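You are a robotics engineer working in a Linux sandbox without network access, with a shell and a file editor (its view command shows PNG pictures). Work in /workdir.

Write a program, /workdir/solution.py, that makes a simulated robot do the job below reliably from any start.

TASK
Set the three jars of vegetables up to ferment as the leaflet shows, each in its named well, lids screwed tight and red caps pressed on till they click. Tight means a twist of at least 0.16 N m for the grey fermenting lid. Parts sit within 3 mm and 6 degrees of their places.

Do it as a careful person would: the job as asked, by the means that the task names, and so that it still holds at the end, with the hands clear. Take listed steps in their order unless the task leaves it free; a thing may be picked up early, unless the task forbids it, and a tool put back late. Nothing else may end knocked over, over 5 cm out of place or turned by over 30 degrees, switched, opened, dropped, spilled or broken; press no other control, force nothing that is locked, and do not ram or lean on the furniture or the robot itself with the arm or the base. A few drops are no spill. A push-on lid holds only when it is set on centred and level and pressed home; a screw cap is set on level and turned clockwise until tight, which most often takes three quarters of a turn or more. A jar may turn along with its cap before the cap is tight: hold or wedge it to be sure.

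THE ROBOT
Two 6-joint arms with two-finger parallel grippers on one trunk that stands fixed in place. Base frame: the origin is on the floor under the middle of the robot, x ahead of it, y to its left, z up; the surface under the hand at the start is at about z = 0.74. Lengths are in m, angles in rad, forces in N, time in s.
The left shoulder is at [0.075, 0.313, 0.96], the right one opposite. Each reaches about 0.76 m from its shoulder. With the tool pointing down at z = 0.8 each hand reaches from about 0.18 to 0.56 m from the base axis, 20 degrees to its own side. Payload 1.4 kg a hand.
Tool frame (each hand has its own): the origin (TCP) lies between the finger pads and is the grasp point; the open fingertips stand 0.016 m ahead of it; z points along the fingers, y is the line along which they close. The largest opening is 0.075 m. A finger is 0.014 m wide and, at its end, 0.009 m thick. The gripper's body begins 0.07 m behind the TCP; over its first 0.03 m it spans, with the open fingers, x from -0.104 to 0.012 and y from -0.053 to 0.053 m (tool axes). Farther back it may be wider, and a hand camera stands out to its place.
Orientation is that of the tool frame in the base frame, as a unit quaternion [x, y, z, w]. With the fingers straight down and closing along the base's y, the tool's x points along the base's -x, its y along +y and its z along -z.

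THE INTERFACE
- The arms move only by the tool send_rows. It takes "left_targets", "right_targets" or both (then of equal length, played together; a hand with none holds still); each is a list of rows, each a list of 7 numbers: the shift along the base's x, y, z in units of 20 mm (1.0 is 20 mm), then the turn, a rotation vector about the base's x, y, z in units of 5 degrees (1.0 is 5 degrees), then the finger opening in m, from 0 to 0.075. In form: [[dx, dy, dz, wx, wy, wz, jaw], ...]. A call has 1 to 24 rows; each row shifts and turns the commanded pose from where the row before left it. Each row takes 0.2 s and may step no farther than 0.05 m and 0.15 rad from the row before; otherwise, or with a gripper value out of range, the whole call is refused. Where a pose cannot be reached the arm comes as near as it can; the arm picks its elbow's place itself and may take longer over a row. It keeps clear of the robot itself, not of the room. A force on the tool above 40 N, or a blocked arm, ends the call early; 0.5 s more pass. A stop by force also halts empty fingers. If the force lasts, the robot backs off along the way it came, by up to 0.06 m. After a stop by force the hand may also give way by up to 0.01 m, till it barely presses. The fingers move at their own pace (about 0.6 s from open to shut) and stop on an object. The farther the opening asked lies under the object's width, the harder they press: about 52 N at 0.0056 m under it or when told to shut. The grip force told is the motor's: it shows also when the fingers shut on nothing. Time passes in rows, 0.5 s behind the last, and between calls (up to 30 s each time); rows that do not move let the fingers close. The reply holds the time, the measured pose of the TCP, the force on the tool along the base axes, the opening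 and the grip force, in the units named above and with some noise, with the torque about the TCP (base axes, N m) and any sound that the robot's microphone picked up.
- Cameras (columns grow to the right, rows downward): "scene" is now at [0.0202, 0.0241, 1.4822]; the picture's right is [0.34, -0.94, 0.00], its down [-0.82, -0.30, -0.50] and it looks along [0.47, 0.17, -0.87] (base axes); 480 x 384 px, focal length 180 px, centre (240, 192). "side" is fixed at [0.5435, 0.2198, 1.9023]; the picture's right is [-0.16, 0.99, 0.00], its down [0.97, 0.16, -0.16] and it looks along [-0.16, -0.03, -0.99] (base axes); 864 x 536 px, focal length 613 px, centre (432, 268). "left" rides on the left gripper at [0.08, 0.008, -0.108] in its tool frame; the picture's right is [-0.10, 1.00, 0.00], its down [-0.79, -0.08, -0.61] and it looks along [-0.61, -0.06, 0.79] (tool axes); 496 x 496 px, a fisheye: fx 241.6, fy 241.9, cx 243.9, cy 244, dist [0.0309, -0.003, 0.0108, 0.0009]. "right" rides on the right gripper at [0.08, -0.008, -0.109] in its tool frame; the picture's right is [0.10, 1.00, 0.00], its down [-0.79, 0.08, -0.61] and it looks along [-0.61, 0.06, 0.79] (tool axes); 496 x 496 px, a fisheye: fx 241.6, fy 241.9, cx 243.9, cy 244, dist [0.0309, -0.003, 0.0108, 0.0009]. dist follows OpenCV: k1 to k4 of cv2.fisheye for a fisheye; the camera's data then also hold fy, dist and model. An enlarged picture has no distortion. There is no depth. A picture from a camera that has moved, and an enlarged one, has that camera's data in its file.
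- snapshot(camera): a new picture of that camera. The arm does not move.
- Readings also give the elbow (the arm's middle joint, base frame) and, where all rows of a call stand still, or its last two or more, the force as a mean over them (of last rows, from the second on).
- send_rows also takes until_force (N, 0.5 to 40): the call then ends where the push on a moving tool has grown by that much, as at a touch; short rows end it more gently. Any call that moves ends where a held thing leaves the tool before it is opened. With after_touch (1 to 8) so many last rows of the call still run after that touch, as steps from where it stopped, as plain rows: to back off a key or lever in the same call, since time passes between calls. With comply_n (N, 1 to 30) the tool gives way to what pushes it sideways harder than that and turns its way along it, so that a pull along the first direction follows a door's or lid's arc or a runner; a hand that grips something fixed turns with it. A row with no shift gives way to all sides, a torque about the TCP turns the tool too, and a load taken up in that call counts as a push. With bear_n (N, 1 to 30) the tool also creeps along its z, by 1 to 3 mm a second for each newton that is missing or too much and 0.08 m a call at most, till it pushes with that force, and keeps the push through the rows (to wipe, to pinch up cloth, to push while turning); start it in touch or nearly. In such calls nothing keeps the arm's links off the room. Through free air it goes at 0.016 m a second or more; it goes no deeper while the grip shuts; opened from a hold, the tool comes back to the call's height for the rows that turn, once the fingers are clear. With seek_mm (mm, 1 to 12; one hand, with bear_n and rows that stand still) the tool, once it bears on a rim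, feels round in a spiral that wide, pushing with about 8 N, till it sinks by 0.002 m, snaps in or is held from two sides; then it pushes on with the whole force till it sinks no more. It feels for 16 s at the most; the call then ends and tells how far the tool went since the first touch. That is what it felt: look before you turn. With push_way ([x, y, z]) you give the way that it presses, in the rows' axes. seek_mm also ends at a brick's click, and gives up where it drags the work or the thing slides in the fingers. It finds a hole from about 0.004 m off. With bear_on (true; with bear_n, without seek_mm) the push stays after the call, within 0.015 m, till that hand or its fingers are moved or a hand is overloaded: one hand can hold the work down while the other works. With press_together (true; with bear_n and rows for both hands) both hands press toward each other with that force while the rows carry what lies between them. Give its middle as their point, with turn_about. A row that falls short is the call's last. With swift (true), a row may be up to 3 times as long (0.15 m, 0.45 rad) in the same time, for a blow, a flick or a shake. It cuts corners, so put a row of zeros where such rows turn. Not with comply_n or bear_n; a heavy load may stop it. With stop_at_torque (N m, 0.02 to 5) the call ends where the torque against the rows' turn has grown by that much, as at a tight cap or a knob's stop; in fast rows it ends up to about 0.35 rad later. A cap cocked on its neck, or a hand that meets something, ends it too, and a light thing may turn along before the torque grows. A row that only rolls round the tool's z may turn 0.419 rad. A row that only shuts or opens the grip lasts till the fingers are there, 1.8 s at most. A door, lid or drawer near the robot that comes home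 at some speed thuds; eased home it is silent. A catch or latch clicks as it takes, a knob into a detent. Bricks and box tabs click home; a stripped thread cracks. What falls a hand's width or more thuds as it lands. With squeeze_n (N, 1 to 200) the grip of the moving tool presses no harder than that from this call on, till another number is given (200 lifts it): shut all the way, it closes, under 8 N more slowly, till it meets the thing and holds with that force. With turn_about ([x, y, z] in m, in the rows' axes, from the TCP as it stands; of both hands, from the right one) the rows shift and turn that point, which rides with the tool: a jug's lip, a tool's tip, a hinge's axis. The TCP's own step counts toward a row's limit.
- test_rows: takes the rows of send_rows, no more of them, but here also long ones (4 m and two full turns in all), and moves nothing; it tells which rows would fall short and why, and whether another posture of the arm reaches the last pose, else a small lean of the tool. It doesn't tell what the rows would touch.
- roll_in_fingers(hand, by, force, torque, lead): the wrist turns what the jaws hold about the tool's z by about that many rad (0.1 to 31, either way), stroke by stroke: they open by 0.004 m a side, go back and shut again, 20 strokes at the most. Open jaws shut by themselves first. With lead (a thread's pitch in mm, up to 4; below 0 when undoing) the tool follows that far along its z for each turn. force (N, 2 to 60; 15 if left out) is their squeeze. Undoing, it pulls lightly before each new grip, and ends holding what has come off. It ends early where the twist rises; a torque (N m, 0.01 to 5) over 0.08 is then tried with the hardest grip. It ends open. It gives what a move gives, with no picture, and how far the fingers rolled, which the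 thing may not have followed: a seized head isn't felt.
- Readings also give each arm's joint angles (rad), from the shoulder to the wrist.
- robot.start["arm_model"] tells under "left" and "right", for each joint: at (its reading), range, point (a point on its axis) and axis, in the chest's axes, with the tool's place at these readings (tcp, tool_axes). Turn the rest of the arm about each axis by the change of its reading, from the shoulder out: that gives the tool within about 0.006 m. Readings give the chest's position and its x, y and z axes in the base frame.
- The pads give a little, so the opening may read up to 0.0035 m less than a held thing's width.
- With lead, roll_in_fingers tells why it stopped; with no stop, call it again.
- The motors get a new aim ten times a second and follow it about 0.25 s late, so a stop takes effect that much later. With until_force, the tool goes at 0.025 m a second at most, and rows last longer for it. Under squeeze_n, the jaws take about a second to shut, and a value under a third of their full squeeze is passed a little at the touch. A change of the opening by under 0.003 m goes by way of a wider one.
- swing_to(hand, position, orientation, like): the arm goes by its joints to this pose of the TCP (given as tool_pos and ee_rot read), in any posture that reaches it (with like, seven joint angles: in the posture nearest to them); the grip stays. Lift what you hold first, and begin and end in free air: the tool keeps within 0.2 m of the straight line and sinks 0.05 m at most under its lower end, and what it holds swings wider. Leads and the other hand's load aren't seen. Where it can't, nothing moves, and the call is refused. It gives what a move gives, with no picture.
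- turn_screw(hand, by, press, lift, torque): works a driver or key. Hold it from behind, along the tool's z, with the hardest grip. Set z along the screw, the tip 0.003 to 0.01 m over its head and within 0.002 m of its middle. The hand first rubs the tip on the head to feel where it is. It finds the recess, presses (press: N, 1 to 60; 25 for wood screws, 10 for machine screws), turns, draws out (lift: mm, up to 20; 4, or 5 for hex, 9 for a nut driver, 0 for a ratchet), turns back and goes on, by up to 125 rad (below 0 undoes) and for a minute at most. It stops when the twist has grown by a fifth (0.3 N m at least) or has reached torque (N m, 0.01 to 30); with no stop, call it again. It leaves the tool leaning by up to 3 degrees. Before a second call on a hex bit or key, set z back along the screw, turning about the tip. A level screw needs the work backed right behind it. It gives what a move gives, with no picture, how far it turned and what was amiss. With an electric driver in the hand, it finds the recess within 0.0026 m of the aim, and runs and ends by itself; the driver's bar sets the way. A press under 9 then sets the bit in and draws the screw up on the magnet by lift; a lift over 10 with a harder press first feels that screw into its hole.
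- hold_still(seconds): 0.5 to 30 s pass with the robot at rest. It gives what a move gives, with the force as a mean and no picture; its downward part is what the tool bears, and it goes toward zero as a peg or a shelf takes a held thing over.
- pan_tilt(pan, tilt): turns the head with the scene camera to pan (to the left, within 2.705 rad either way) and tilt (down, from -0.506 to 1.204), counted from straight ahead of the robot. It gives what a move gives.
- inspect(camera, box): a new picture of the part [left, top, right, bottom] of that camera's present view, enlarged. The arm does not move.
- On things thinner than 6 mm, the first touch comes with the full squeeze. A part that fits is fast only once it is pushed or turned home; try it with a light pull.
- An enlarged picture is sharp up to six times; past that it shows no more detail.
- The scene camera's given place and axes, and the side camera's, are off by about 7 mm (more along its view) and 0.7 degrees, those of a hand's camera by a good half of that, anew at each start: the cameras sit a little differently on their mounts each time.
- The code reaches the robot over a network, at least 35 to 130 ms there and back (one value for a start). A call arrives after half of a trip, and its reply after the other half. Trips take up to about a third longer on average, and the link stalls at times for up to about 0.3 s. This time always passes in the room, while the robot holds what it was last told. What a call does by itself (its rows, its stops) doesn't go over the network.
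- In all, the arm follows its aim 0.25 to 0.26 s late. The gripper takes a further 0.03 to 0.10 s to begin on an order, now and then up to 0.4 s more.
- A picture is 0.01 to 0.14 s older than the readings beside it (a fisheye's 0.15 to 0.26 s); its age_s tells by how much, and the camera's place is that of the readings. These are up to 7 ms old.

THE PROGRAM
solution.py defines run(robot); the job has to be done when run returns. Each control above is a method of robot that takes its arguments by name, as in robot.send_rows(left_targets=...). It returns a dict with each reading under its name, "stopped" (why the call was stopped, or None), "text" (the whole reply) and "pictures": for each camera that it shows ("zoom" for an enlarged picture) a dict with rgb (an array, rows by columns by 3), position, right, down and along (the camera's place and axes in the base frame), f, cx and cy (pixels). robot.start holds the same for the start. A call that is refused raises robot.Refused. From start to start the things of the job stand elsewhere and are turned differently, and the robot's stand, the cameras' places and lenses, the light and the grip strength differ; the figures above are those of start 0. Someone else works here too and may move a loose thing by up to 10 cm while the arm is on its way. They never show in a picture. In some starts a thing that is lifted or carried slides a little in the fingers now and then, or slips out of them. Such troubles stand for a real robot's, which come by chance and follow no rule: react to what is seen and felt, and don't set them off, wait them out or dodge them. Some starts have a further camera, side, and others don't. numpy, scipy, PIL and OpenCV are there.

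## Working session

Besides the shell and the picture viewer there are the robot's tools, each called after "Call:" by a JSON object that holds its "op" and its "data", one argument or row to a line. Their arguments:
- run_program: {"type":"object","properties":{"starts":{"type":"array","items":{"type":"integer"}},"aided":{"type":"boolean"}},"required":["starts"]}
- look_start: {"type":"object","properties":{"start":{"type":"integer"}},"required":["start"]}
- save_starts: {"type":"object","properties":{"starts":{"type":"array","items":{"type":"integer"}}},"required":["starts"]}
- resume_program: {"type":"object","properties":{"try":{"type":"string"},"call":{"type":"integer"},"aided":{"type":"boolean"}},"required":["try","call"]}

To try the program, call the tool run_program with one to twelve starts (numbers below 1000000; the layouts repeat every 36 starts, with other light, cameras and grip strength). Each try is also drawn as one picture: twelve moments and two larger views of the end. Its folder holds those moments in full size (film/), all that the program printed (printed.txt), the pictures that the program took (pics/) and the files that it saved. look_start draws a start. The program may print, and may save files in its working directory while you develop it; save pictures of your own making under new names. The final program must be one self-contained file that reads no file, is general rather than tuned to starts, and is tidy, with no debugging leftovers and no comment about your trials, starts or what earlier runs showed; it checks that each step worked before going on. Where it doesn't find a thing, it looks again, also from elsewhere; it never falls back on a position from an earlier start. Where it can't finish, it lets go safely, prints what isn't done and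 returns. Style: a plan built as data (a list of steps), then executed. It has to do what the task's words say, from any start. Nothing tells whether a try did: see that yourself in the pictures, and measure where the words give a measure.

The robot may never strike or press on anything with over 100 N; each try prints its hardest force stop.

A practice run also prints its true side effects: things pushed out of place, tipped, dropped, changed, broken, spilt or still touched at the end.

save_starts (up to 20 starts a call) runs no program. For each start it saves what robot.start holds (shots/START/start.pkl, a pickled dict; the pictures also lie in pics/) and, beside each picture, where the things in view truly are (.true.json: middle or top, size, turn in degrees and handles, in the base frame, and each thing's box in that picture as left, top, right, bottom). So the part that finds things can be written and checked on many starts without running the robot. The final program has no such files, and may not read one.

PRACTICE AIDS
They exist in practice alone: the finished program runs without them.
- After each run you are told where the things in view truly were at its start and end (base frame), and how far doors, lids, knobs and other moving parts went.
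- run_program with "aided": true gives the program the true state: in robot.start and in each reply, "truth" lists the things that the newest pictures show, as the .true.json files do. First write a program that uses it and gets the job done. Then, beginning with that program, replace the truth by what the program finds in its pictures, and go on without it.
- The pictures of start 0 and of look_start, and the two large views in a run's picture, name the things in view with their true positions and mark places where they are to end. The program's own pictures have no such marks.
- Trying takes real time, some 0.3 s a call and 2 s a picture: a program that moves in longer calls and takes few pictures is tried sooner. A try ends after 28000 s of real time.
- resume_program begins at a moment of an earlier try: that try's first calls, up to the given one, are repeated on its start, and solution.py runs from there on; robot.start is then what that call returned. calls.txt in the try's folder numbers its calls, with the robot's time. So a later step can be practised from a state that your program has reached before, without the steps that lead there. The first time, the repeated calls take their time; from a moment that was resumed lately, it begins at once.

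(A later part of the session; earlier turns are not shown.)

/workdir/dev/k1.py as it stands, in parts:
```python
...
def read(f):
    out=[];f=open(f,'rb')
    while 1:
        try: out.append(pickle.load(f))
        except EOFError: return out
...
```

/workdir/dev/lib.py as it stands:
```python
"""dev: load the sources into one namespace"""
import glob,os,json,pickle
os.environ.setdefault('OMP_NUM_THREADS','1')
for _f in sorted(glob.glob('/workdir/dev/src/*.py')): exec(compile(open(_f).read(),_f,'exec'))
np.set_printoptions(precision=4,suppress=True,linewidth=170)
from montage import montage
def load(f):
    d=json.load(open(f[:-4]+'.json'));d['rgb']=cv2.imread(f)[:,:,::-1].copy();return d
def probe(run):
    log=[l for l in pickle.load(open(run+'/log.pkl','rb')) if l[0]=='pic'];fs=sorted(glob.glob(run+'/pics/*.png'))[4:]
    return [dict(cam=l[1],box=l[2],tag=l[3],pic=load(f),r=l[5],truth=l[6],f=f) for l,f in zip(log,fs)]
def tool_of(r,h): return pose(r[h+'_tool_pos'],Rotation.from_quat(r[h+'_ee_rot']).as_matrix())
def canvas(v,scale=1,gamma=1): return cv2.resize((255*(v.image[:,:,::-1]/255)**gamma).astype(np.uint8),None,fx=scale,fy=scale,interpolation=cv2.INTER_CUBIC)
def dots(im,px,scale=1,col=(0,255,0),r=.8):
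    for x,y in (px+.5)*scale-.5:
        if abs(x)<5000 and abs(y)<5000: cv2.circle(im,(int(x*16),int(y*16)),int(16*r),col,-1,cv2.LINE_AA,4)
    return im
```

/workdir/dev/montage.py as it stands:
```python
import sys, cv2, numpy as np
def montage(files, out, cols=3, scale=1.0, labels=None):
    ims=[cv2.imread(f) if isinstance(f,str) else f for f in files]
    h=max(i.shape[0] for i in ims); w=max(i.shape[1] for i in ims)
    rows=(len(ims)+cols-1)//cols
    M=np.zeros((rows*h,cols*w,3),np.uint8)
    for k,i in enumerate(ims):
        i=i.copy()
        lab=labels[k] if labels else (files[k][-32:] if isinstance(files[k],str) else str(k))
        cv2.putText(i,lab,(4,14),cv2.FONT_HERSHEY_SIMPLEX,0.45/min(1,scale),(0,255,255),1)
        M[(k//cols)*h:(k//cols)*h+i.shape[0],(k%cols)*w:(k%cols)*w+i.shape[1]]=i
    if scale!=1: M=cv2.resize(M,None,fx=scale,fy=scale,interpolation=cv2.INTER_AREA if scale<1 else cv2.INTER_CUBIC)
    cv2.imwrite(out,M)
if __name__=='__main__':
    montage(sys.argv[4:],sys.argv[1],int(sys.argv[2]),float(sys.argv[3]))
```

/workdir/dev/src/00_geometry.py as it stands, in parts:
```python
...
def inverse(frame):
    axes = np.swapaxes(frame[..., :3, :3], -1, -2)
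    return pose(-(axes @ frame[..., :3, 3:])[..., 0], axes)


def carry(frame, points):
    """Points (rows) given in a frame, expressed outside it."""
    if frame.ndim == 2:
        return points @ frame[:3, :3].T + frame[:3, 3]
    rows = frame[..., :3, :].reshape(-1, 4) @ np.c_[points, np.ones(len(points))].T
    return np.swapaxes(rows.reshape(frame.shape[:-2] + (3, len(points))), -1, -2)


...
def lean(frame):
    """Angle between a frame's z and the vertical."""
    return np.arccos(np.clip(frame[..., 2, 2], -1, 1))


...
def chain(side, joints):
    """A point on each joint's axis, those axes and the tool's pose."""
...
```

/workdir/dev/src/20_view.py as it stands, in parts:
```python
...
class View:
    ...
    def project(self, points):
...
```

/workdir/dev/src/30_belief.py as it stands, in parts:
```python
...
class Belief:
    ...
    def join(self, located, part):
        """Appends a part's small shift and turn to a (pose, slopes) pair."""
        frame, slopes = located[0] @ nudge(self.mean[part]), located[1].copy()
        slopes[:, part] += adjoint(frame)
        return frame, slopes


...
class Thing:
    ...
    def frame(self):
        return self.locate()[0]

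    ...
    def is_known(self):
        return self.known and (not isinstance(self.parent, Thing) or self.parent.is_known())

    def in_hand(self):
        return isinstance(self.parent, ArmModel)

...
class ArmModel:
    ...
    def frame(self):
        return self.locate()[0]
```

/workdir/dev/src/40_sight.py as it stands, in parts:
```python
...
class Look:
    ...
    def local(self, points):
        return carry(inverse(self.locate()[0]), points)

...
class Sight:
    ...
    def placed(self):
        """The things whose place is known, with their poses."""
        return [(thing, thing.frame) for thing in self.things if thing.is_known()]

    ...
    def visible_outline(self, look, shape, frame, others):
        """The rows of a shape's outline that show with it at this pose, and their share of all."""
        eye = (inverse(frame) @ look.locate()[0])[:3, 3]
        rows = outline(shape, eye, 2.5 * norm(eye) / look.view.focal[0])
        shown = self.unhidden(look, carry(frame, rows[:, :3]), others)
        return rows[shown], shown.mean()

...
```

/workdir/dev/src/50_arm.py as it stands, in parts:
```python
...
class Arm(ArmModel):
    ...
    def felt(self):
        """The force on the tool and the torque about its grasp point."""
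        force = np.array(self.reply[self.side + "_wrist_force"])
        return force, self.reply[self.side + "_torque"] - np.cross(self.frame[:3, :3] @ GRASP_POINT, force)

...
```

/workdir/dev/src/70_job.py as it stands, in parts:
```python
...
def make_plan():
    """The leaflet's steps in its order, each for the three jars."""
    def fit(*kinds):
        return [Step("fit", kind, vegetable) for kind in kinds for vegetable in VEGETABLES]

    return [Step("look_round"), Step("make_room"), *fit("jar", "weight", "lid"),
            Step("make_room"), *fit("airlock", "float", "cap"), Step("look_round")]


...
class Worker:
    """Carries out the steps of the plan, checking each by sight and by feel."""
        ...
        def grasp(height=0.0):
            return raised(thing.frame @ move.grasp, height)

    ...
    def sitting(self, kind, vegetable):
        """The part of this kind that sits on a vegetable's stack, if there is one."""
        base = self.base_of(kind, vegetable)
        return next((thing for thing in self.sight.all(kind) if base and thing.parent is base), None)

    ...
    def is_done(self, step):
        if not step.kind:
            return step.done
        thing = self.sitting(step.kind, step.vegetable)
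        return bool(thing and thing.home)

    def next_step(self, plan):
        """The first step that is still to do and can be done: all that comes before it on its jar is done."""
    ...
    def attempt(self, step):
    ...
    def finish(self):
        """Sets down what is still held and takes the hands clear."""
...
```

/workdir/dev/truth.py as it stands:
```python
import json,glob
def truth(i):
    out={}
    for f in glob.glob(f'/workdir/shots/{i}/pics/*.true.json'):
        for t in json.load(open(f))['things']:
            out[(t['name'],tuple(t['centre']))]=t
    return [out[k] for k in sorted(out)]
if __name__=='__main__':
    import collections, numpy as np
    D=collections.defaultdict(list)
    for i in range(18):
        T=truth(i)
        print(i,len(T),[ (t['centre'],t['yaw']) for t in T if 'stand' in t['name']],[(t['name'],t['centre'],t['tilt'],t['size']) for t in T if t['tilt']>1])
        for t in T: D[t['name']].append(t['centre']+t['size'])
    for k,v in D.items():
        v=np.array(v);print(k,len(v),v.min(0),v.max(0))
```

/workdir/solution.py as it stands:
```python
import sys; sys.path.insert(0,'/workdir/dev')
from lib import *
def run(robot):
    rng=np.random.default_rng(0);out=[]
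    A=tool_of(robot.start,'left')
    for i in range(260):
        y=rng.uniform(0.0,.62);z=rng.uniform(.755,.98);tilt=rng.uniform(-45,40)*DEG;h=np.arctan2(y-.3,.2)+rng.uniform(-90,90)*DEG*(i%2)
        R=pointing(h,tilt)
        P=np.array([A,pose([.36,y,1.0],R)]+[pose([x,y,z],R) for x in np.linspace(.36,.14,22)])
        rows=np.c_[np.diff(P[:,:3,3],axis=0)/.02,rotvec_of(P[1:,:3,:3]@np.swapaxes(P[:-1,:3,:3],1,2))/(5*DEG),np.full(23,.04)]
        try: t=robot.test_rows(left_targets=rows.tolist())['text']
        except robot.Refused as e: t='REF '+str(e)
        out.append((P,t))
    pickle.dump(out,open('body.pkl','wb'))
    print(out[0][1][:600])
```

```bash
cd /workdir/dev; cat src/50_arm.py src/60_planner.py
```

```text
# ---------------------------------------------------------------------------- moving

WIDE_OPEN = 0.075
GRASP_POINT = np.array([0.0, 0.0, 0.011])


class Arm(ArmModel):
    """Drives one arm, leading each joint by as much as friction and weight hold it back."""

    FRICTION = np.array([0.07, 0.25, 0.1, 0.45, 0.45, 0.45]) * DEG
    STIFFNESS = np.array([300.0, 290.0, 290.0, 12.0, 12.0, 8.0])
    SAG_CHANGE = np.r_[np.array([0.08, 0.15, 0.15, 0.3, 0.25, 0.2]) * DEG, [0.7 * MM] * 3]
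    JITTER = 0.8 * MM

    def __init__(self, robot, belief, side):
        super().__init__(belief, side, robot.start)
        self.robot, self.reply = robot, robot.start
        self.aim = self.read_tool(robot.start)
        self.sag, self.sag_cov = np.zeros(9), 4 * np.diag(self.SAG_CHANGE ** 2)
        self.jaw, self.held, self.part = WIDE_OPEN, None, None
        self.aim_lost = self.parked = self.clicked = False

    def send(self, aims):
        """Sends the commanded pose through these poses."""
        for first in range(0, len(aims), 24):
            poses = np.concatenate([[self.aim], aims[first:first + 24]])
            turns = rotvec_of(poses[1:, :3, :3] @ np.swapaxes(poses[:-1, :3, :3], 1, 2))
            rows = np.c_[np.diff(poses[:, :3, 3], axis=0) / 0.02, turns / (5 * DEG), np.full(len(turns), self.jaw)]
            self.reply = self.robot.send_rows(**{self.side + "_targets": rows.round(7).tolist()})
            self.aim, self.opening = poses[-1], self.reply[self.side + "_grip_width"]
            self.follow(self.read_tool(self.reply))
            self.clicked |= any(sound in self.reply["text"].lower() for sound in ("click", "snap"))
            if self.reply["stopped"]:
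                self.aim, self.aim_lost = self.aim_for(self.joints), True
                raise Hindered(f"the {self.side} arm was stopped: {self.reply['stopped']}")

    def aim_for(self, joints):
        """The pose to command for these joints: they sag, and the tool as a whole stays a little off."""
        return pose(self.sag[6:]) @ chain(self.side, joints + self.sag[:6])[2]

    def grip(self, jaw):
        self.jaw = float(jaw)
        self.send([self.aim])
        self.sag_cov += np.diag(self.SAG_CHANGE ** 2) / 2

    def slopes(self, joints, point):
        """How a point of the tool moves, and the tool turns, with each joint: (..., joint, 6)."""
        points, axes, tool = chain(self.side, joints)
        return np.concatenate([np.cross(axes, (tool @ [*point, 1])[..., None, :3] - points), axes], -1)

    def paced(self, corners, pace):
        """Joints row by row along these corners, starting and ending gently."""
        corners = np.array([self.joints, *corners])
        fine = np.concatenate([np.linspace(a, b, 12, endpoint=False) for a, b in zip(corners, corners[1:])] + [corners[-1:]])
        shifts = norm(np.diff(chain(self.side, fine)[2][:, :3, 3], axis=0), axis=1)
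        rows = np.r_[0, np.cumsum(np.maximum(shifts / pace, abs(np.diff(fine, axis=0)).sum(1) / min(5 * pace, 0.13)))]
        count = int(np.ceil(rows[-1] + 1.5))
        weights = np.minimum(np.minimum(0.45 * np.arange(1, count + 1), 0.25 * np.arange(count, 0, -1) ** 1.3), 1.0)
        while weights.sum() < rows[-1]:
            weights = np.insert(weights, len(weights) // 2, 1.0)
        marks = np.cumsum(weights) / weights.sum() * rows[-1]
        return np.stack([np.interp(marks, rows, column) for column in fine.T], 1)

    def drive(self, path, free=True, press=0.0):
        """Plays joints row by row, pressing straight down with this force (one, or one for each row).

        In free air, what is left over corrects the later commands.
        """
        start, resting, sense, commands = self.joints, self.joints, np.zeros(6), []
        for joints in path:
            ahead = joints - resting
            moves = (abs(ahead) > 0.25 * self.FRICTION) | (ahead * sense > 1e-5)
            sense, resting = np.where(moves, np.sign(ahead), sense), np.where(moves, joints, resting)
            commands.append(resting + self.FRICTION * sense)
        true = np.array(path) + self.bent(np.array(path))
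        commands = np.array(commands) - np.reshape(press, (-1, 1)) * self.slopes(true, GRASP_POINT)[..., 2] / self.STIFFNESS
        aimed = solve_joints(self.side, pose(-self.sag[6:]) @ self.aim) - self.sag[:6]
        ramp = np.linspace(aimed, commands[0], int(abs(commands[0] - aimed).sum() / 0.14) + 2)[1:]
        self.parked = False
        self.send(self.aim_for(np.r_[ramp, commands[1:], commands[-1:]]))
        if free and norm((chain(self.side, path[-1])[2] - chain(self.side, self.joints)[2])[:3, 3]) > 0.02 + 0.03 * self.aim_lost:
            raise Hindered(f"the {self.side} arm did not get where it should")
        if free and self.aim_lost:
            self.aim, self.aim_lost = self.aim_for(self.joints + self.FRICTION * sense), False
        elif free:
            self.learn_sag(resting - self.joints, sense != 0, norm(resting - start))

    def learn_sag(self, miss, moved, way):
        per_shift = np.linalg.pinv(self.slopes(self.joints, np.zeros(3)).T)[:, :3]
        slopes = np.c_[np.eye(6), per_shift]
        noise = per_shift @ per_shift.T * self.JITTER ** 2 + np.diag((0.4 * self.FRICTION + ~moved) ** 2)
        self.sag_cov += np.diag(self.SAG_CHANGE ** 2) * min(0.03 + way, 1.0)
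        gain = self.sag_cov @ slopes.T @ np.linalg.inv(slopes @ self.sag_cov @ slopes.T + noise)
        self.sag += gain @ miss.clip(-0.03, 0.03)
        self.sag_cov -= gain @ slopes @ self.sag_cov

    def travel(self, corners, pace=0.04):
        self.drive(self.paced(corners, pace))

    def line_to(self, tool):
        """Joints along the straight way to a true tool pose."""
        here = self.frame
        shares = np.linspace(0, 1, 5)[1:, None]
        axes = turn(shares * rotvec_of(tool[:3, :3] @ here[:3, :3].T)) @ here[:3, :3]
        corners = self.joints_for(pose(here[:3, 3] + shares * (tool - here)[:3, 3], axes))
        if joint_room(corners).min() < -0.08:
            raise Hindered(f"the {self.side} arm does not reach")
        return corners

    def glide(self, tool, pace=0.012, free=True):
        """Moves straight to a true tool pose."""
        self.drive(self.paced(self.line_to(tool), pace), free)

    def rise(self, height):
        """Lifts the hand straight up, as far as it reaches."""
        tools = raised(self.frame, np.linspace(height, 0, 8, endpoint=False))
        able = joint_room(self.joints_for(tools)) > -0.03
        if able.any():
            self.glide(tools[able.argmax()])

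    def shift(self, way, point, free=True):
        """Shifts a point of the tool a little with the stiff joints alone; the wrist stays put."""
        slopes = self.slopes(self.joints + self.bent(self.joints), point)[:3, :3]
        step = np.linalg.solve(slopes @ slopes.T + 0.015 ** 2 * np.eye(3), slopes @ way)
        shares = np.linspace(0, 1, int(norm(way) / 0.004) + 2)[1:, None]
        self.drive(self.joints + shares * np.r_[step, 0, 0, 0], free)

    def settle(self, tool, point, within):
        """Corrects until a point of the tool is where this pose would have it; gives what is left."""
        if norm(rotvec_of(tool[:3, :3] @ self.frame[:3, :3].T)) > 1.2 * DEG:
            self.glide(tool)
        for _ in range(3):
            miss = carry(tool - self.frame, point)
            if norm(miss * [1, 1, 0.6]) < within:
                break
            self.shift(miss, point)
        return norm(carry(tool - self.frame, point))

    def bear(self, force, joints):
        """Presses straight down from these joints, at which the hand just touches."""
        self.drive([joints] * 3, False, np.linspace(force / 2, force, 3))

    def rest(self):
        """Takes the strain off a hand whose load touches something."""
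        for _ in range(3):
            self.drive([self.joints], False)
            if norm(self.felt()[0]) < 6:
                break

    def felt(self):
        """The force on the tool and the torque about its grasp point."""
        force = np.array(self.reply[self.side + "_wrist_force"])
        return force, self.reply[self.side + "_torque"] - np.cross(self.frame[:3, :3] @ GRASP_POINT, force)

    def doubt(self, joints, thing):
        """How far off the tool may be at these joints, against a thing."""
        return np.sqrt(np.trace(self.belief.spread(relative(self.locate(joints), thing.locate())[1][:3])))


# ---------------------------------------------------------------------------- planning

# Balls (x, y, z, radius) in mm that fill out a finger, and the rest of the hand with its camera.
FINGER_BALLS = ((3, 3.5, 12.5, 3.5), (-3, 3.5, 12.5, 3.5), (2.5, 4, 3, 4), (-6, 4, 3, 4), (-14, 4, 3, 4), (2, 4.5, -9, 4.5),
                (-11, 4.5, -9, 4.5), (-24, 4.5, -9, 4.5), (0, 7, -22, 7), (-19, 7, -22, 7), (-39, 6, -22, 6), (-3, 10, -36, 10),
                (-25, 10, -36, 10), (-47, 9, -36, 9), (-68, 7, -36, 7), (-7, 15, -52, 15), (-35, 15, -52, 15),
                (-64, 14, -54, 14), (-93, 12, -56, 12))
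HAND_BALLS = (*((x, y, -74, 18) for x in (-88, -60, -32, -5) for y in (-38, -13, 13, 38)), (-44, 0, -110, 31), (-44, 0, -140, 31),
              (-44, 0, -175, 36), (5, 0, -122, 14), (30, 0, -122, 12), (55, 0, -122, 12), (83, 0, -123, 18))


def room_from_robot(side, points):
    """Distance from points to the shelf that carries the arms and to the foot of this arm."""
    x, y, z = np.moveaxis(points, -1, 0)
    shelf = np.stack([x - 0.172, abs(y) - 0.44, abs(z - 0.849) - 0.019], -1)
    foot = np.stack([np.hypot(x - ARM_FOOT[side][0], y - ARM_FOOT[side][1]) - 0.068, abs(z - 0.96) - 0.1], -1)
    return np.minimum(*(norm(over.clip(0), axis=-1) + over.max(-1).clip(None, 0) for over in (shelf, foot)))


@dataclass(frozen=True)
class Part:
    """How one kind of part is held and where it goes; heights are in the frame of what it goes onto."""
    kind: str
    onto: str
    width: float       # between the fingers
    grasp: float       # height of the grasp point on the part
    mouth: float       # where its foot first meets what it goes onto
    release: float     # where its foot is when it is pressed or let go
    seat: float        # where its foot ends up
    leeway: float      # how freely the hand may lean while it fits the part
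    press: float       # force that seats it; none if it is let go just over its place
    wider: float       # how far the fingers open to let it go
    play: tuple        # how closely it then sits: across and up in mm, tilt in degrees
    short: float = 0   # how far the grasp point stays short of the part's axis

    @property
    def opening(self):
        return min(self.width + 0.02, WIDE_OPEN)

    @property
    def hover(self):
        """How far over its grasp the open hand is clear of the part."""
        return max(SHAPES[self.kind].height - self.grasp, 0.016) + 0.024

    def held_at(self, heading, tilt):
        """The tool's pose in the frame of the part that it holds."""
        return spin(heading) @ pose([-self.short, 0, self.grasp], pointing(0.0, tilt)) @ pose(-GRASP_POINT)


PARTS = {part.kind: part for part in (
    Part("jar", "well", 0.0573, 0.074, 0.0177, 0.0, 0.0, 40 * DEG, 4.0, 0.015, (1.2, 0.3, 0.2)),
    Part("weight", "jar", 0.0137, 0.025, 0.105, 0.076, 0.072, 20 * DEG, 0.0, 0.005, (1.0, 1.0, 1.0)),
    Part("lid", "jar", 0.0594, 0.009, 0.105, 0.095, 0.092, 15 * DEG, 8.0, 0.015, (0.4, 1.0, 0.4)),
    Part("airlock", "lid", 0.0338, 0.054, 0.028, 0.015, 0.013, 18 * DEG, 15.0, 0.015, (0.5, 1.5, 1.0)),
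    Part("float", "airlock", 0.021, 0.026, 0.068, 0.050, 0.025, 30 * DEG, 0.0, 0.008, (1.5, 1.0, 1.0)),
    Part("cap", "airlock", 0.0408, 0.0085, 0.068, 0.061, 0.059, 20 * DEG, 8.0, 0.015, (0.5, 1.5, 1.0)))}
# At the end of its reach, the arm takes a part high up and with the very tips, just to bring it nearer.
FAR_GRIPS = {kind: replace(PARTS[kind], short=0.005, **grip) for kind, grip in (
    ("jar", {"grasp": 0.078}), ("weight", {}), ("lid", {"width": 0.022, "grasp": 0.024}),
    ("airlock", {"grasp": 0.062}), ("float", {}), ("cap", {}))}
THREAD_PITCH = 0.003
TIGHT_TWIST = 0.3      # as read, with the wrist's own friction in it
TILTS = np.arange(-60, 81, 5) * DEG
FAR_TILTS = np.arange(40, 81, 1.5) * DEG
BEST_TILT = 14 * DEG


def tilt_and_heading(tool):
    """What pointing() would need to give these tool axes."""
    return np.arctan2(-tool[2, 0], -tool[2, 2]), np.arctan2(-tool[0, 1], tool[1, 1])


@dataclass
class Move:
    """One carrying of a part: by which arm, held how, and to which spot of the table, if not home."""
    cost: float
    arm: Arm
    thing: Thing
    part: Part
    grasp: np.ndarray
    spot: np.ndarray = None


class Planner:
    """Chooses grasps and ways that reach and keep clear of all that is known."""

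    FAR = 0.06

    def __init__(self, sight):
        self.sight, self.grudges = sight, []

    def obstacles(self, *but):
        return [(thing.shape, frame) for thing, frame in self.sight.placed()
                if thing not in but and thing.kind != "well" and not thing.in_hand()]

    def obstacles_later(self, thing):
        """What will stand in the way when it is a thing's turn."""
        kinds = list(PARTS)[:list(PARTS).index(thing.kind) + 1]
        obstacles = self.obstacles(thing, *(other for kind in kinds[:-1] for other in self.sight.all(kind)))
        for well in self.sight.all("well"):
            frames = {"well": well.frame}
            for kind in kinds:
                frames[kind] = raised(frames[PARTS[kind].onto], PARTS[kind].seat)
                obstacles.append((SHAPES[kind], frames[kind]))
        return obstacles

    def gaps(self, arm, joints, opening, obstacles, load=None):
        """The least room round hand, arm and load at each of these joints."""
        links, tool = arm.links_at(joints)
        fingers, hand = np.array(FINGER_BALLS), np.array(HAND_BALLS) * MM
        load = np.zeros((0, 3)) if load is None else load
        centres = np.r_[on_finger(fingers[:, :3], opening, 1), on_finger(fingers[:, :3], opening, -1), hand[:, :3], load]
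        _, axes, told_tool = chain(arm.side, joints)
        from_robot = room_from_robot(arm.side, carry(told_tool, centres))
        motor = links[:, 4] + 0.06 * axes[:, 4]
        forearm = np.linspace(links[:, 3], links[:, 2], 7, axis=1)
        centres = np.concatenate([carry(tool, centres), motor[:, None], forearm], 1)
        radii = np.r_[np.tile(fingers[:, 3] * MM, 2), hand[:, 3], np.zeros(len(load)), np.full(8, 0.037)]
        at_tips = np.r_[np.tile(fingers[:, 2] > 0, 2), np.zeros(len(radii) - 2 * len(fingers))]
        far_edge = self.sight.table[np.argsort(self.sight.table[:, 0])[2:]]
        wall = np.interp(centres[..., 1], *far_edge[np.argsort(far_edge[:, 1])].T[::-1]) + 0.01 - centres[..., 0]
        room = (np.minimum(centres[..., 2] - TABLE_Z + 0.008 * at_tips, wall) - radii).clip(None, self.FAR)
        room[:, :-8] = np.minimum(room[:, :-8], from_robot - radii[:-8])
        for shape, frame in obstacles:
            hull = carry(frame, hull_of(shape))
            low, high = hull.min(0) - self.FAR, hull.max(0) + self.FAR
            near = (centres[..., 2] < high[2]) & (abs(centres[..., 0] - (low[0] + high[0]) / 2) < (high[0] - low[0]) / 2) \
                & (abs(centres[..., 1] - (low[1] + high[1]) / 2) < (high[1] - low[1]) / 2)
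            distance = shape_distance(shape, carry(inverse(frame), centres[near])) - radii[np.nonzero(near)[1]]
            room[near] = np.minimum(room[near], distance)
        return room.min(1)

    def costs(self, arm, tools, heights, opening, obstacles, fold=0.0):
        """What it costs to have the tool at these poses and these heights over them; inf where it can't.

        An arm whose elbow folds by less than fold is unsteady.
        """
        joints = arm.joints_for(raised(tools[..., None, :, :], heights))
        room = joint_room(joints).min(-1)
        cost = 6 * (0.15 - room).clip(0) + 0.12 * abs(joints[..., 0, 4:]).sum(-1)
        cost += 10 * (fold + FOREARM_BEND - joints[..., 0, 2]).clip(0) ** 2
        for side, tool in self.grudges:
            apart = norm((tools - tool)[..., :3, :] * [[1.3, 1.3, 1.3, 30], [1.3, 1.3, 1.3, 30], [1.3, 1.3, 1.3, 0]], axis=(-2, -1))
            cost += 2.0 * np.exp(-apart ** 2) * (side == arm.side)
        cost[room < 0] = np.inf
        able = np.isfinite(cost)
        if able.any():
            gap = self.gaps(arm, joints[able].reshape(-1, 6), opening, obstacles).reshape(-1, len(heights)).min(1)
            cost[able] += np.where(gap > 1.5 * MM, 1.5 * (1 - gap / 0.012).clip(0) ** 2, np.inf)
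        return cost

    def headings(self, arm, frame):
        """Headings round a part, in its frame, from which the fingers close level."""
        if lean(frame) > 1:
            return np.arctan2(frame[2, 1], frame[2, 0]) + np.array([0, np.pi])
        away = frame[:3, :3].T @ (frame[:3, 3] - ARM_FOOT[arm.side])
        return np.arctan2(away[1], away[0]) + np.radians([0, 7, -7, *range(15, 136, 15), *range(-15, -136, -15)])

    def grasps(self, arm, thing, frame, part=None, tilts=None, obstacles=None):
        """For each tilt, the cost and the grasp that are best to take a thing from this pose or leave it there."""
        part = part or PARTS[thing.kind]
        tilts = tilts if tilts is not None else FAR_TILTS if part.short else TILTS
        grasps = part.held_at(self.headings(arm, frame)[None], tilts[:, None])
        heights = np.linspace(0, part.hover, 3)
        cost = self.costs(arm, frame @ grasps, heights, part.opening, obstacles or self.obstacles(thing), 0.65)
        best = np.arange(len(tilts)), cost.argmin(1)
        return cost[best] + ((tilts - BEST_TILT) / (70 * DEG)) ** 2, grasps[best]

    def fittings(self, arm, thing, base, tilts=TILTS):
        """For each tilt, the cost and the grasp that are best to fit a part onto its base."""
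        part = PARTS[thing.kind]
        grasps = part.held_at(self.headings(arm, base.frame)[None], tilts[:, None])
        low = max(part.release, part.mouth - part.grasp + 0.014)
        heights = np.array([low, (low + part.mouth) / 2 + 0.012, part.mouth + 0.025])
        cost = self.costs(arm, base.frame @ grasps, heights, min(part.width + 0.012, WIDE_OPEN), self.obstacles(thing), 1.0)
        best = np.arange(len(tilts)), cost.argmin(1)
        return cost[best] + ((tilts - BEST_TILT) / part.leeway) ** 2, grasps[best]

    def stroke(self, arm, lid):
        """The tilt, and the first and last heading, of the widest clockwise turn of the hand on a lid."""
        away = lid.frame[:3, 3] - ARM_FOOT[arm.side]
        headings = np.arctan2(away[1], away[0]) + span(100 * DEG, 10 * DEG)
        tilts = np.radians([14, 20, 8, 26, 32])
        tools = pose(lid.frame[:3, 3]) @ PARTS["lid"].held_at(headings[None], tilts[:, None])
        able = self.costs(arm, tools, np.array([-0.004, 0.003]), WIDE_OPEN, self.obstacles(lid)) < 1.2
        middle = len(headings) // 2
        before, after = able[:, middle:].cumprod(1).sum(1), able[:, middle::-1].cumprod(1).sum(1)
        best = (before + after - 0.3 * abs(tilts - BEST_TILT) / DEG).argmax()
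        if before[best] + after[best] < 6:
            raise Hindered("there is no room to turn the lid")
        return tilts[best], headings[middle + before[best] - 1], headings[middle - after[best] + 1]

    def free_spots(self, thing, taker, giver, obstacles, tilt=0.0):
        """Free spots of the table, those first that the taker and the giver, leaning so, reach most easily."""
        spots = self.sight.table_points(0.015, 0.05)
        away = [(spots - ARM_FOOT[arm.side]) * [1, 1, 0] for arm in (taker, giver)]
        before = spots - 0.15 * unit(away[1]) + (0.08 * np.cos(tilt) - 0.03) * UP
        room, camera_room = np.min([shape_distance(shape, carry(inverse(frame), np.r_[spots + 0.01 * UP, before]))
                                    for shape, frame in obstacles], 0).reshape(2, -1)
        room -= thing.shape.bodies[-1][0] * MM
        cost = 25 * (0.07 - room).clip(0) + 6 * (abs(norm(away[0], axis=1) - 0.41) - 0.07).clip(0)
        cost += 3 * (abs(norm(away[1], axis=1) - 0.4 - 0.15 * tilt) - 0.08).clip(0)
        cost += 60 * (0.035 - camera_room).clip(0) * (tilt > 0.7)
        cost += 10 * (0.28 - spots[:, 0]).clip(0) + 0.5 * norm(spots - thing.middle, axis=1)
        chosen = []
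        for index in np.argsort(cost):
            if room[index] > 0.022 and len(chosen) < 8 and all(norm(spots[index] - spot) > 0.05 for spot in chosen):
                chosen.append(spots[index])
        return chosen

    def relays(self, giver, thing, part, picks, taker, onward=0.0, later=()):
        """Moves that take a thing, with these costs and grasps, to spots where the taker can get it."""
        tilt = tilt_and_heading(picks[1][picks[0].argmin()])[0]
        for spot in self.free_spots(thing, taker, giver, self.obstacles(thing) + list(later), tilt):
            again = (self.grasps(taker, thing, pose(spot), obstacles=later)[0] + onward).min()
            there = picks[0] + self.grasps(giver, thing, pose(spot), part)[0]
            yield Move(there.min() + again, giver, thing, part, picks[1][there.argmin()], spot)

    def best_move(self, things, base):
        """The easiest next move toward having one of these like things on the base."""
        arms, part = list(self.sight.arms.values()), PARTS[things[0].kind]
        fits = {arm: self.fittings(arm, things[0], base) for arm in arms}
        taker = min(arms, key=lambda arm: fits[arm][0].min())
        if things[0].parent is base:
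            cost, grasps = fits[taker]
            return Move(cost.min(), taker, things[0], part, grasps[cost.argmin()])
        moves, picks = [], {}
        for thing, arm in itertools.product(things, arms):
            cost, grasps = picks[arm, thing, part] = self.grasps(arm, thing, thing.frame)
            both = cost + fits[arm][0]
            moves.append(Move(both.min(), arm, thing, part, grasps[both.argmin()]))
            if cost.min() > 2.0 and lean(thing.frame) < 1:
                cost, grasps = self.grasps(arm, thing, thing.frame, FAR_GRIPS[part.kind])
                picks[arm, thing, FAR_GRIPS[part.kind]] = cost + 0.7, grasps
        onward = fits[taker][0] + 1.0 + 0.6 * (part.kind == "airlock")
        for way, pick in sorted(picks.items(), key=lambda entry: entry[1][0].min()):
            if pick[0].min() + onward.min() < min(move.cost for move in moves):
                moves += self.relays(*way, pick, taker, onward)
        return min(moves, key=lambda move: move.cost)

    def way_out(self, thing):
        """A move that takes a thing from where the growing stacks would hem it in, if it needs one."""
        arms, later = list(self.sight.arms.values()), self.obstacles_later(thing)
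        hemmed = min(self.grasps(arm, thing, thing.frame, obstacles=later)[0].min() for arm in arms)
        if hemmed < 1.6:
            return None
        moves = [move for arm in arms for picks in [self.grasps(arm, thing, thing.frame)] if picks[0].min() < hemmed - 0.8
                 for move in self.relays(arm, thing, PARTS[thing.kind], picks, self.sight.arms["left"], later=later)]
        return min((move for move in moves if move.cost < hemmed), key=lambda move: move.cost, default=None)

    def viewpoint(self, point):
        """An arm and a pose of its tool from which the hand's camera looks down on a point of the table."""
        best = np.inf, None, None
        for arm in self.sight.arms.values():
            tilts = np.radians([15, 25, 5, 35, 45, -5, -15])
            tools = pose(point, pointing(self.headings(arm, pose(point))[None], tilts[:, None])) @ pose(-0.2 * UP)
            cost = self.costs(arm, tools, np.array([-0.02, 0.0]), WIDE_OPEN, self.obstacles(), 0.5) + abs(tilts[:, None] - BEST_TILT)
            best = min(best, (cost.min(), arm, tools.reshape(-1, 4, 4)[cost.argmin()]), key=lambda choice: choice[0])
        return best[1:]

    def route(self, arm, goal, tolerance=0.016):
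        """Corners of a way to these joints that keeps clear, rising and drawing in as needed."""
        obstacles, opening, load = self.obstacles(), max(arm.opening, arm.jaw), None
        if arm.held:
            load = carry(inverse(arm.frame) @ arm.held.frame, hull_of(arm.held.shape))
        ends = np.array([arm.joints, goal])
        end_gaps = self.gaps(arm, ends, opening, obstacles, load)
        end_tools = arm.links_at(ends)[1]
        wanted = 0.022 + (0.0 if arm.side in self.sight.aimed else 0.03)

        def lack(start, end):
            joints = np.linspace(start, end, int(abs(end - start).max() / 0.035) + 3)
            tools = arm.links_at(joints)[1]
            gone = norm(tools[:, None, :3, 3] - end_tools[:, :3, 3], axis=2)
            need = np.minimum((end_gaps - 0.002 + 0.2 * gone).min(1), wanted)
            spill = 0.0
            if arm.held and arm.held.kind == "jar":
                spill = 0.1 * (lean(tools @ inverse(arm.frame) @ arm.held.frame).max() - 0.2)
            return max((need - self.gaps(arm, joints, opening, obstacles, load)).max(), spill, 0.0)

        def lifts(end, tool):
            inward = unit((ARM_FOOT[arm.side] - tool[:3, 3]) * [1, 1, 0])
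            steps = grid([0.03, 0.06, 0.1, 0.14, 0.19], [0, 0.05, 0.1, 0.17]) @ np.array([UP, inward])
            joints = arm.joints_for(pose(steps) @ tool)
            able = joint_room(joints) > 0.02
            return [(0.0, 0.0, end)] + [(lack(end, lift), norm(step), lift) for lift, step in zip(joints[able], steps[able])]

        pairs = itertools.product(*(lifts(end, tool) for end, tool in zip(ends, end_tools)))
        best = np.inf, None
        for up, down in sorted(pairs, key=lambda pair: 50 * max(pair[0][0], pair[1][0]) + pair[0][1] + pair[1][1]):
            if max(up[0], down[0]) < best[0]:
                best = min(best, (max(up[0], down[0], lack(up[2], down[2])), [up[2], down[2], goal]), key=lambda way: way[0])
            if best[0] < 0.001:
                break
        if best[0] > tolerance:
            raise Hindered(f"the {arm.side} arm finds no clear way")
        return best[1]
```

```bash
cd /workdir/dev; cat rec.py; cat x1.py; cat p2.py | head -75; ls ../runs | tail -8; ls ../runs/018_start0 | head -30; ls ../runs/018_start0/pics | head -12; du -sh ../runs; df -h /workdir | tail -1; head -20 ../runs/018_start0/calls.txt
```

```text
import pickle,cv2,numpy as np
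class Recorder:
    def __init__(s,robot): s.robot=robot;s.start=robot.start;s.Refused=robot.Refused;s.log=[]
    def __getattr__(s,n):
        def f(**k):
            r=getattr(s.robot,n)(**k);s.log.append((n,k,r));return r
        return f
    def save(s,f='rec.pkl'): pickle.dump((dict(s.start),[(n,k,dict(r)) for n,k,r in s.log]),open(f,'wb'))
class Replay:
    def __init__(s,f): s.start,s.log=pickle.load(open(f,'rb'));s.i=0
    def __getattr__(s,n):
        def f(**k):
            m,_,r=s.log[s.i];s.i+=1;assert m==n,(m,n);return r
        return f
import sys; sys.path.insert(0,'/workdir/dev')
from harness import *
STOP.append(1)
def run(robot):
    W=start(robot)
    try:
        W.survey()
        veg=max(VEGETABLES,key=lambda v:W.sight.one('well',v).frame[1,3])
        for kind in PARTS:
            if kind!='weight': W.carry_out(Step(kind,veg))
        log(W.robot.last['text'])
    except BaseException as e: log(traceback.format_exc()[-600:]);print(repr(e))
# offline planner dry run on the saved layouts: truth parts + furniture found in the side picture
from lib import *
from truth import truth
import sys,time,types
src=open('src/70_job.py').read()
def world(i):
    st=pickle.load(open(f'../shots/{i}/start.pkl','rb'));W=Worker(types.SimpleNamespace(start=st));S=W.sight
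    f=f'furn{i}.pkl'
    if not os.path.exists(f):
        v=View(st['pictures']['side']);look=Look(v,lambda:fixed(v.told),None);S.table=S.find_table(look)
        p=look.local(S.table_points(.012));t=sample(v.tone,v.project(p))[v.shows(p)];t=t[(t[:,1]-t[:,0]>.1)&(t[:,2]>4)];look.table_tone=np.median(t,0)
        S.search([look],('leaflet','rack','stand','jar','cap','lid'));T=[np.array(t['centre']) for t in truth(i)]
        pickle.dump((S.table,[(t.kind,t.frame) for t in S.things if t.known and (t.kind in('leaflet','rack') or t.kind in('lid','cap') and min(norm(t.middle-c) for c in T)>.035)]),open(f,'wb'))
        for t in S.things: t.known=False
    S.table,F=pickle.load(open(f,'rb'))
    for t in truth(i):
        k=t['name'].split()[-1];c=np.array(t['centre'])
        th=S.one('jar',t['name'].split()[0]) if k=='jar' else next(x for x in S.all(k) if not x.known)
        if k=='stand':
            S.lay(th,pose([*c[:2],TABLE_Z])@spin(t['yaw']*DEG+np.pi/2),2)
            for j,n in enumerate(VEGETABLES): S.one('well',n).put(th,pose([0,(1-j)*WELL_PITCH,WELL_FLOOR]),np.zeros(6),np.zeros(6))
        elif t['tilt']>45: S.lay(th,pose([*c[:2],TABLE_Z])@spin(t['yaw']*DEG)@pose([-.034,0,.017],turn([0,np.pi/2,0])),2)
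        else: S.lay(th,pose([*c[:2],TABLE_Z]),2)
    for k,fr in F:
        for x in S.all(k):
            if not x.known: S.lay(x,fr,2);break
    for a in W.arms.values(): a.joints=W.park_joints(a)
    S.aimed={'left','right'}
    return W,[k for k,_ in F]
def do(W,m,base):
    a,t=m.arm,m.thing;part=m.part;P=W.planner
    for o in W.arms.values():
        if o is not a: P.route(o,W.park_joints(o));o.joints=W.park_joints(o)
    tool=t.frame@m.grasp;a.opening=a.jaw=part.opening;P.route(a,a.joints_for(raised(tool,part.hover)))
    t.put(a,inverse(m.grasp),np.zeros(6),np.zeros(6));a.held=t;a.opening=part.width;a.jaw=0;a.part=part;a.joints=a.joints_for(raised(tool,.025));tl=tilt_of(a)
    try:
        if m.spot is None: c,gr=P.fittings(a,t,base,tl);g2=a.joints_for(holding_for(a,lambda:base.frame,gr[0])(part.mouth+.025))
        else: c,gr=P.grasps(a,t,pose(m.spot),part,tl);g2=a.joints_for(holding_for(a,lambda:pose(m.spot),gr[0])(.02))
        P.route(a,g2);a.joints=g2
    finally:
        a.held=None
        if m.spot is None: t.put(base,pose([0,0,part.seat]),np.zeros(6),np.zeros(6))
        else: W.sight.lay(t,pose(m.spot),2);a.joints=a.joints_for(raised(t.frame@gr[0],part.hover))
    if t.kind=='lid' and m.spot is None: P.stroke(a,t)
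def dry(i):
    W,F=world(i);S=W.sight;P=W.planner;out=[];t0=time.time();stack={v:{'well':S.one('well',v)} for v in VEGETABLES}
    def run(m,base,tag):
        p=m.thing.middle;s=f"{tag}{m.thing.kind[:3]}{m.arm.side[0].upper()}"+(f"{m.cost:.1f}@{p[0]:.2f},{p[1]:.2f}t{tilt_and_heading(m.grasp)[0]/DEG:.0f}" if m.cost>3.5 or tag else '')+('*' if m.part.short else '')+('>' if m.spot is not None else '')
        try: do(W,m,base)
        except Trouble as e: s+=f'!!{e}'
        out.append(s)
    for kind in PARTS:
        if kind in('jar','airlock'):
            for t in S.things:
                if t.is_loose():
                    m=P.way_out(t)
                    if m: run(m,None,'OUT')
        for v in VEGETABLES:
            base=stack[v][PARTS[kind].onto]
            for _ in range(4):
                L=[t for t in S.all(kind) if t.is_loose() and t.colour in(kind,v)]
                m=P.best_move(L,base) if L else None
                if m and not np.isfinite(m.cost): out.append(f'!!INF {kind} {[t.middle[:2].round(3).tolist() for t in L]}');[S.lose(t) for t in L];m=None
                if m is None: t=next(x for x in S.all(kind) if not x.known and x.colour in(kind,v));t.put(base,pose([0,0,PARTS[kind].seat]),np.zeros(6),np.zeros(6));stack[v][kind]=t;break
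                run(m,base,'')
                if m.spot is None: stack[v][kind]=m.thing;break
    print(i,[k for k in('leaflet','rack') if k not in F],' '.join(out),'%.0fs'%(time.time()-t0),flush=True)
if __name__=='__main__':
    for i in map(int,sys.argv[1:]): dry(i)
015_start5
016_start5
017_start5
018_start0
018_start1
018_start2
018_start3
019_start2
calls.txt
ck_0013.pkl
ck_0043.pkl
ck_0055.pkl
ck_0058.pkl
ck_0061.pkl
ck_0064.pkl
ck_0104.pkl
ck_0130.pkl
ck_0147.pkl
data.pkl
film
film.png
log.txt
ov
pics
printed.txt
solution.py
000_left.json
000_left.png
000_right.json
000_right.png
000_scene.json
000_scene.png
000_side.json
000_side.png
007_scene.json
007_scene.png
008_zoom.json
008_zoom.png
477M	../runs
/dev/vda        252G  2.0G   80G   3% /
1 4.4 s send_rows
2 9.8 s send_rows
3 11.3 s send_rows
4 12.5 s pan_tilt
5 13.6 s hold_still
6 13.7 s snapshot
7 13.9 s inspect
8 16.9 s inspect
9 17.1 s inspect
10 17.3 s inspect
11 17.5 s inspect
12 17.6 s inspect
13 17.8 s inspect
14 42.9 s send_rows
15 43.0 s inspect
16 43.4 s snapshot
17 47.6 s send_rows
18 47.7 s snapshot
19 48.7 s inspect
20 50.1 s send_rows
```

```bash
cd /workdir/dev; mv harness.py harness_old.py; cat > harness.py <<'EOF'


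# ======================= dev harness
import os,sys,time,traceback,pickle
np.set_printoptions(precision=4,suppress=True,linewidth=170)
LOG=sys.stdout;DATA=None;T0=time.time();WRITE_OV=True
def log(*a): print(*a,file=LOG)
def f1(v,k=1e3): return '['+' '.join('%.1f'%(x*k) for x in np.ravel(v))+']'
def canvas(v,scale=1,gamma=1): return cv2.resize((255*(v.image[:,:,::-1]/255)**gamma).astype(np.uint8),None,fx=scale,fy=scale,interpolation=cv2.INTER_CUBIC)
def dots(im,px,scale=1,col=(0,255,0),r=.8):
    for x,y in (px+.5)*scale-.5:
        if abs(x)<5000 and abs(y)<5000: cv2.circle(im,(int(x*16),int(y*16)),int(16*r),col,-1,cv2.LINE_AA,4)
    return im
class Counter:
    def __init__(s,robot,n=0): s.robot=robot;s.start=robot.start;s.Refused=robot.Refused;s.n=n;s.truth={};s.last=None
    def __getattr__(s,n):
        if n.startswith('__'): raise AttributeError(n)
        def f(**k):
            r=getattr(s.robot,n)(**k);s.n+=1;s.last=r
            if r.get('truth') and r.get('pictures'): s.truth=r['truth']
            if DATA:
                d=dict(r);d['pictures']={c:{a:b for a,b in p.items() if a!='rgb'} for c,p in r.get('pictures',{}).items()}
                pickle.dump((s.n,n,k,d),DATA);DATA.flush()
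            for line in r.get('text','').split('\n'):
                if any(w in line.lower() for w in('sound','click','thud','crack','heard','stopped','short','reach','left the')): log('   TEXT',s.n,line[:300])
            return r
        return f
OWN={}
class Pick(pickle.Pickler):
    def persistent_id(s,o):
        if isinstance(o,Counter): return 'robot'
        if isinstance(o,type) and o.__module__==Counter.__module__ and o.__name__ in globals(): return 'cls '+o.__name__
    def reducer_override(s,o):
        if isinstance(o,View): return (object.__new__,(View,),{k:v for k,v in o.__dict__.items() if k in('focal','centre','fisheye','told','size')})
        if type(o).__module__==Counter.__module__ and isinstance(o,Exception): return (type(o),(str(o),))
        return NotImplemented
def dump(o,f): Pick(open(f,'wb')).dump(o)
def undump(f,robot):
    u=pickle.Unpickler(open(f,'rb'));u.persistent_load=lambda i:robot if i=='robot' else globals()[i[4:]];return u.load()
def overlay(S,look,scale=1,only=None):
    im=canvas(look.view,scale,.8);m=cv2.resize(look.view.open,None,fx=scale,fy=scale)<128;im[m]=im[m]*.75;P=S.placed()
    for t,F in P:
        if (only and t not in only) or t.kind in('rack','leaflet') and only: continue
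        r=S.visible_outline(look,t.shape,F,[e for e in P if e[0] is not t])[0]
        if len(r): dots(im,look.view.project(look.local(carry(F,r[::2,:3]))),scale,r=.6)
    return im
def wrap(cls,name):
    def deco(f):
        old=getattr(cls,name);setattr(cls,name,lambda s,*a,**k:f(old,s,*a,**k))
    return deco
NOTE=[]
@wrap(Sight,'absorb')
def _(old,s,look,seen,slopes,fit,*a):
    NOTE.append(fit);return old(s,look,seen,slopes,fit,*a)
def true_of(s,t):
    c=[x for x in (s.robot.truth or []) if x['name'].split()[-1]==t.kind and norm(np.array(x['centre'])-t.middle)<.03]
    return min(c,key=lambda x:norm(np.array(x['centre'])-t.middle)) if c else None
@wrap(Sight,'observe')
def _(old,s,look,things):
    out=[];m=s.measure
    def meas(look,t,placed):
        NOTE.clear();v=m(look,t,placed)
        if v is not None:
            e=f'{t.kind[:3]}:'+('MISS' if not v else '%.2f'%NOTE[-1].share)
            if v and (len(things)<5 or norm(NOTE[-1].twist[:3])>.003): e+=f1(t.frame[:3,:3]@NOTE[-1].twist[:3])
            out.append(e)
        elif len(things)<5: out.append(f'{t.kind[:3]}:none')
        return v
    s.measure=meas
    try: v=old(s,look,things)
    finally: del s.measure
    tr=''
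    if len(things)<5:
        for t in things:
            x=t.is_known() and true_of(s,t)
            if x: tr+=f" {t.kind[:3]}{'*' if t.in_hand() else ''}-true{f1(t.middle-x['centre'])} lean {lean(t.frame)/DEG:.1f}/{x['tilt']}"
    log(f'  look {s.robot.n}',' '.join(out),tr)
    if WRITE_OV: cv2.imwrite(f'ov/{s.robot.n:04d}.jpg',overlay(s,look,1,things if len(things)<5 else None))
    return v
@wrap(Sight,'lose')
def _(old,s,t):
    if t.known: log('  LOSE',t.kind,f1(t.middle))
    return old(s,t)
@wrap(Sight,'adopt')
def _(old,s,look,t):
    old(s,look,t);x=true_of(s,t);log('  FOUND',t.kind,f1(t.middle),'lean %.0f'%(lean(t.frame)/DEG),'share %.2f'%NOTE[-1].share,x and f1(t.middle-x['centre']))
@wrap(Sight,'survey')
def _(old,s):
    old(s);log('  SURVEY missing',[t.kind for t in s.things if not t.known])
@wrap(Arm,'drive')
def _(old,s,path,free=True,press=0.):
    try: old(s,path,free,press)
    finally:
        T=chain(s.side,np.array([path[-1],s.joints]))[2];r=s.reply;h=''
        if s.held and not free:
            x=tru_(s.robot,s.held);h=f' foot {s.held.frame[2,3]*1e3:.1f} true {x}'
            if s.held.kind=='lid': h+=' jar %s'%(tru_(s.robot,s.held,'jar',.08),)
        log(f"  drv {s.robot.n} {s.side[0]} n{len(path)} at{f1(s.frame[:3,3])} miss{f1((T[1]-T[0])[:3,3])} F{f1(r[s.side+'_wrist_force'],1)} Tz {s.felt()[1][2]:.2f} w {s.opening*1e3:.1f}",'' if free else f'p{np.max(press):.0f}',h)
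def tru_(robot,thing,kind=None,d=.03):
    c=[x for x in (robot.last or {}).get('truth') or [] if x['name'].split()[-1]==(kind or thing.kind) and norm(np.array(x['centre'])-thing.middle)<d]
    c.sort(key=lambda x:norm(np.array(x['centre'])-thing.middle))
    return c and ' '.join('%.0f'%v for v in (*np.array(c[0]['centre'])*1e3,c[0]['yaw'],c[0]['tilt']))
@wrap(Arm,'grip')
def _(old,s,*a,**k):
    p=s.frame;r=old(s,*a,**k);log(f"  grip {s.robot.n} {a} -> {s.opening*1e3:.1f} f {s.reply[s.side+'_finger_force']} moved{f1((s.frame-p)[:3,3])}");return r
@wrap(Worker,'pick')
def _(old,s,m):
    z=m.grasp[:3,2];log(f'PICK {m.thing.kind} {m.arm.side} at{f1(m.thing.middle)} cost {m.cost:.2f} tilt {np.arccos(-z[2])/DEG:.0f} short {m.part.short} spot {m.spot}');return old(s,m)
@wrap(Worker,'attempt')
def _(old,s,step):
    if DATA: dump((s,PLAN),f'ck_{s.robot.n:04d}.pkl')
    log(f"STEP {step} {'(recover)' if s.trouble else ''} try {step.tries} call {s.robot.n} cpu {time.process_time():.0f} wall {time.time()-T0:.0f}")
    return old(s,step)
for _n in('fit','recover','look_round','make_room'):
    @wrap(Worker,_n)
    def _(old,s,*a):
        try: return old(s,*a)
        except Exception as e:
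            log('TROUBLE',repr(e),'at',[f'{f.name}:{f.lineno}' for f in traceback.extract_tb(e.__traceback__) if f.name not in('_','<lambda>')])
            if not isinstance(e,Trouble): log(traceback.format_exc())
            raise
def report(W):
    S=W.sight
    for v in VEGETABLES:
        o=[]
        for k in PARTS:
            t=W.sitting(k,v)
            if t:
                x,b=true_of(S,t),true_of(S,t.parent);r=inverse(t.parent.frame)@t.frame
                o.append(f"{k} est{f1(r[:3,3]-PARTS[k].seat*UP)}"+(f" true{f1(np.array(x['centre'])-b['centre'])} t{x['tilt']}" if x and b else ''))
        log('END',v,' | '.join(o))
def run(robot):
    global LOG,DATA,PLAN
    LOG=open('log.txt','w',buffering=1);DATA=open('replies.pkl','wb');os.makedirs('ov',exist_ok=True)
    d=dict(robot.start);pickle.dump(d,open('start.pkl','wb'))
    PLAN,worker=make_plan(),Worker(Counter(robot))
    PLAN=PLAN_FILTER(PLAN)
    try:
        HOOK(worker)
        while step:=worker.next_step(PLAN):
            worker.attempt(step)
            if time.time()-T0>WALL_LIMIT: log('WALL LIMIT');break
        worker.finish()
    except BaseException: log(traceback.format_exc());print('CRASH')
    dump((worker,PLAN),f'ck_{worker.robot.n:04d}.pkl');report(worker)
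    undone=[str(step) for step in PLAN if step.kind and not worker.is_done(step)]
    log('UNDONE',undone,'calls',worker.robot.n,f'cpu {time.process_time():.0f} wall {time.time()-T0:.0f}');print('undone',len(undone))
PLAN_FILTER=lambda p:p
HOOK=lambda w:None
WALL_LIMIT=6000
EOF
cat > build.py <<'EOF'
import glob,sys
s=''.join(open(f).read().rstrip('\n')+'\n\n\n' for f in sorted(glob.glob('/workdir/dev/src/*.py'))).rstrip('\n')+'\n'
if len(sys.argv)>1 and sys.argv[1]!='final':
    s+=open('/workdir/dev/harness.py').read()+''.join(open(f).read() for f in sys.argv[2:])
open('/workdir/solution.py','w').write(s);compile(s,'solution.py','exec');print(len(s.split('\n')),'lines')
EOF
cat > rp.py <<'EOF'
"""offline: load sources + harness, replay a run from a checkpoint"""
import glob,os,json,pickle,types
os.environ.setdefault('OMP_NUM_THREADS','1')
for _f in sorted(glob.glob('/workdir/dev/src/*.py'))+['/workdir/dev/harness.py']: exec(compile(open(_f).read(),_f,'exec'))
from montage import montage
WRITE_OV=False
class Refused(Exception): pass
class End(BaseException): pass
def rundir(r): return glob.glob(f'/workdir/runs/{r}')[0] if not r.startswith('/') else r
def replies(run):
    out={};f=open(rundir(run)+'/replies.pkl','rb')
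    while True:
        try: n,name,k,d=pickle.load(f)
        except EOFError: return out
        out[n]=name,k,d
class Replay:
    Refused=Refused
    def __init__(s,run,n=0,until=10**9): s.run=rundir(run);s.start=pickle.load(open(s.run+'/start.pkl','rb'));s.R=replies(run);s.n=n;s.until=until
    def reply(s,n):
        name,k,d=s.R[n];d=dict(d);d['pictures']={c:dict(p,rgb=cv2.imread(f'{s.run}/pics/{n+1:03d}_{c}.png')[:,:,::-1].copy()) for c,p in d['pictures'].items() if name in('snapshot','inspect')};return d
    def __getattr__(s,name):
        if name.startswith('__'): raise AttributeError(name)
        def f(**k):
            if s.n>=s.until or s.n+1 not in s.R: raise End('end')
            if s.R[s.n+1][0]!=name: raise End(f'diverged at {s.n+1}: {name} vs {s.R[s.n+1][0]}')
            s.n+=1;return s.reply(s.n)
        return f
def checkpoints(run): return sorted(int(f[-8:-4]) for f in glob.glob(rundir(run)+'/ck_*.pkl'))
def restore(run,n,until=10**9):
    return undump(f'{rundir(run)}/ck_{n:04d}.pkl',Counter(Replay(run,n,until),n))
def replay(run,until,frm=None,quiet=False):
    """worker just before call until+1"""
    global LOG
    n=max(c for c in checkpoints(run) if c<=(until-1 if frm is None else frm));W,plan=restore(run,n,until);old=LOG
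    if quiet: LOG=open(os.devnull,'w')
    try:
        while step:=W.next_step(plan): W.attempt(step)
    except End as e:
        if str(e)!='end': print(e)
    LOG=old;return W
EOF
python build.py dev
```

```text
2235 lines
```

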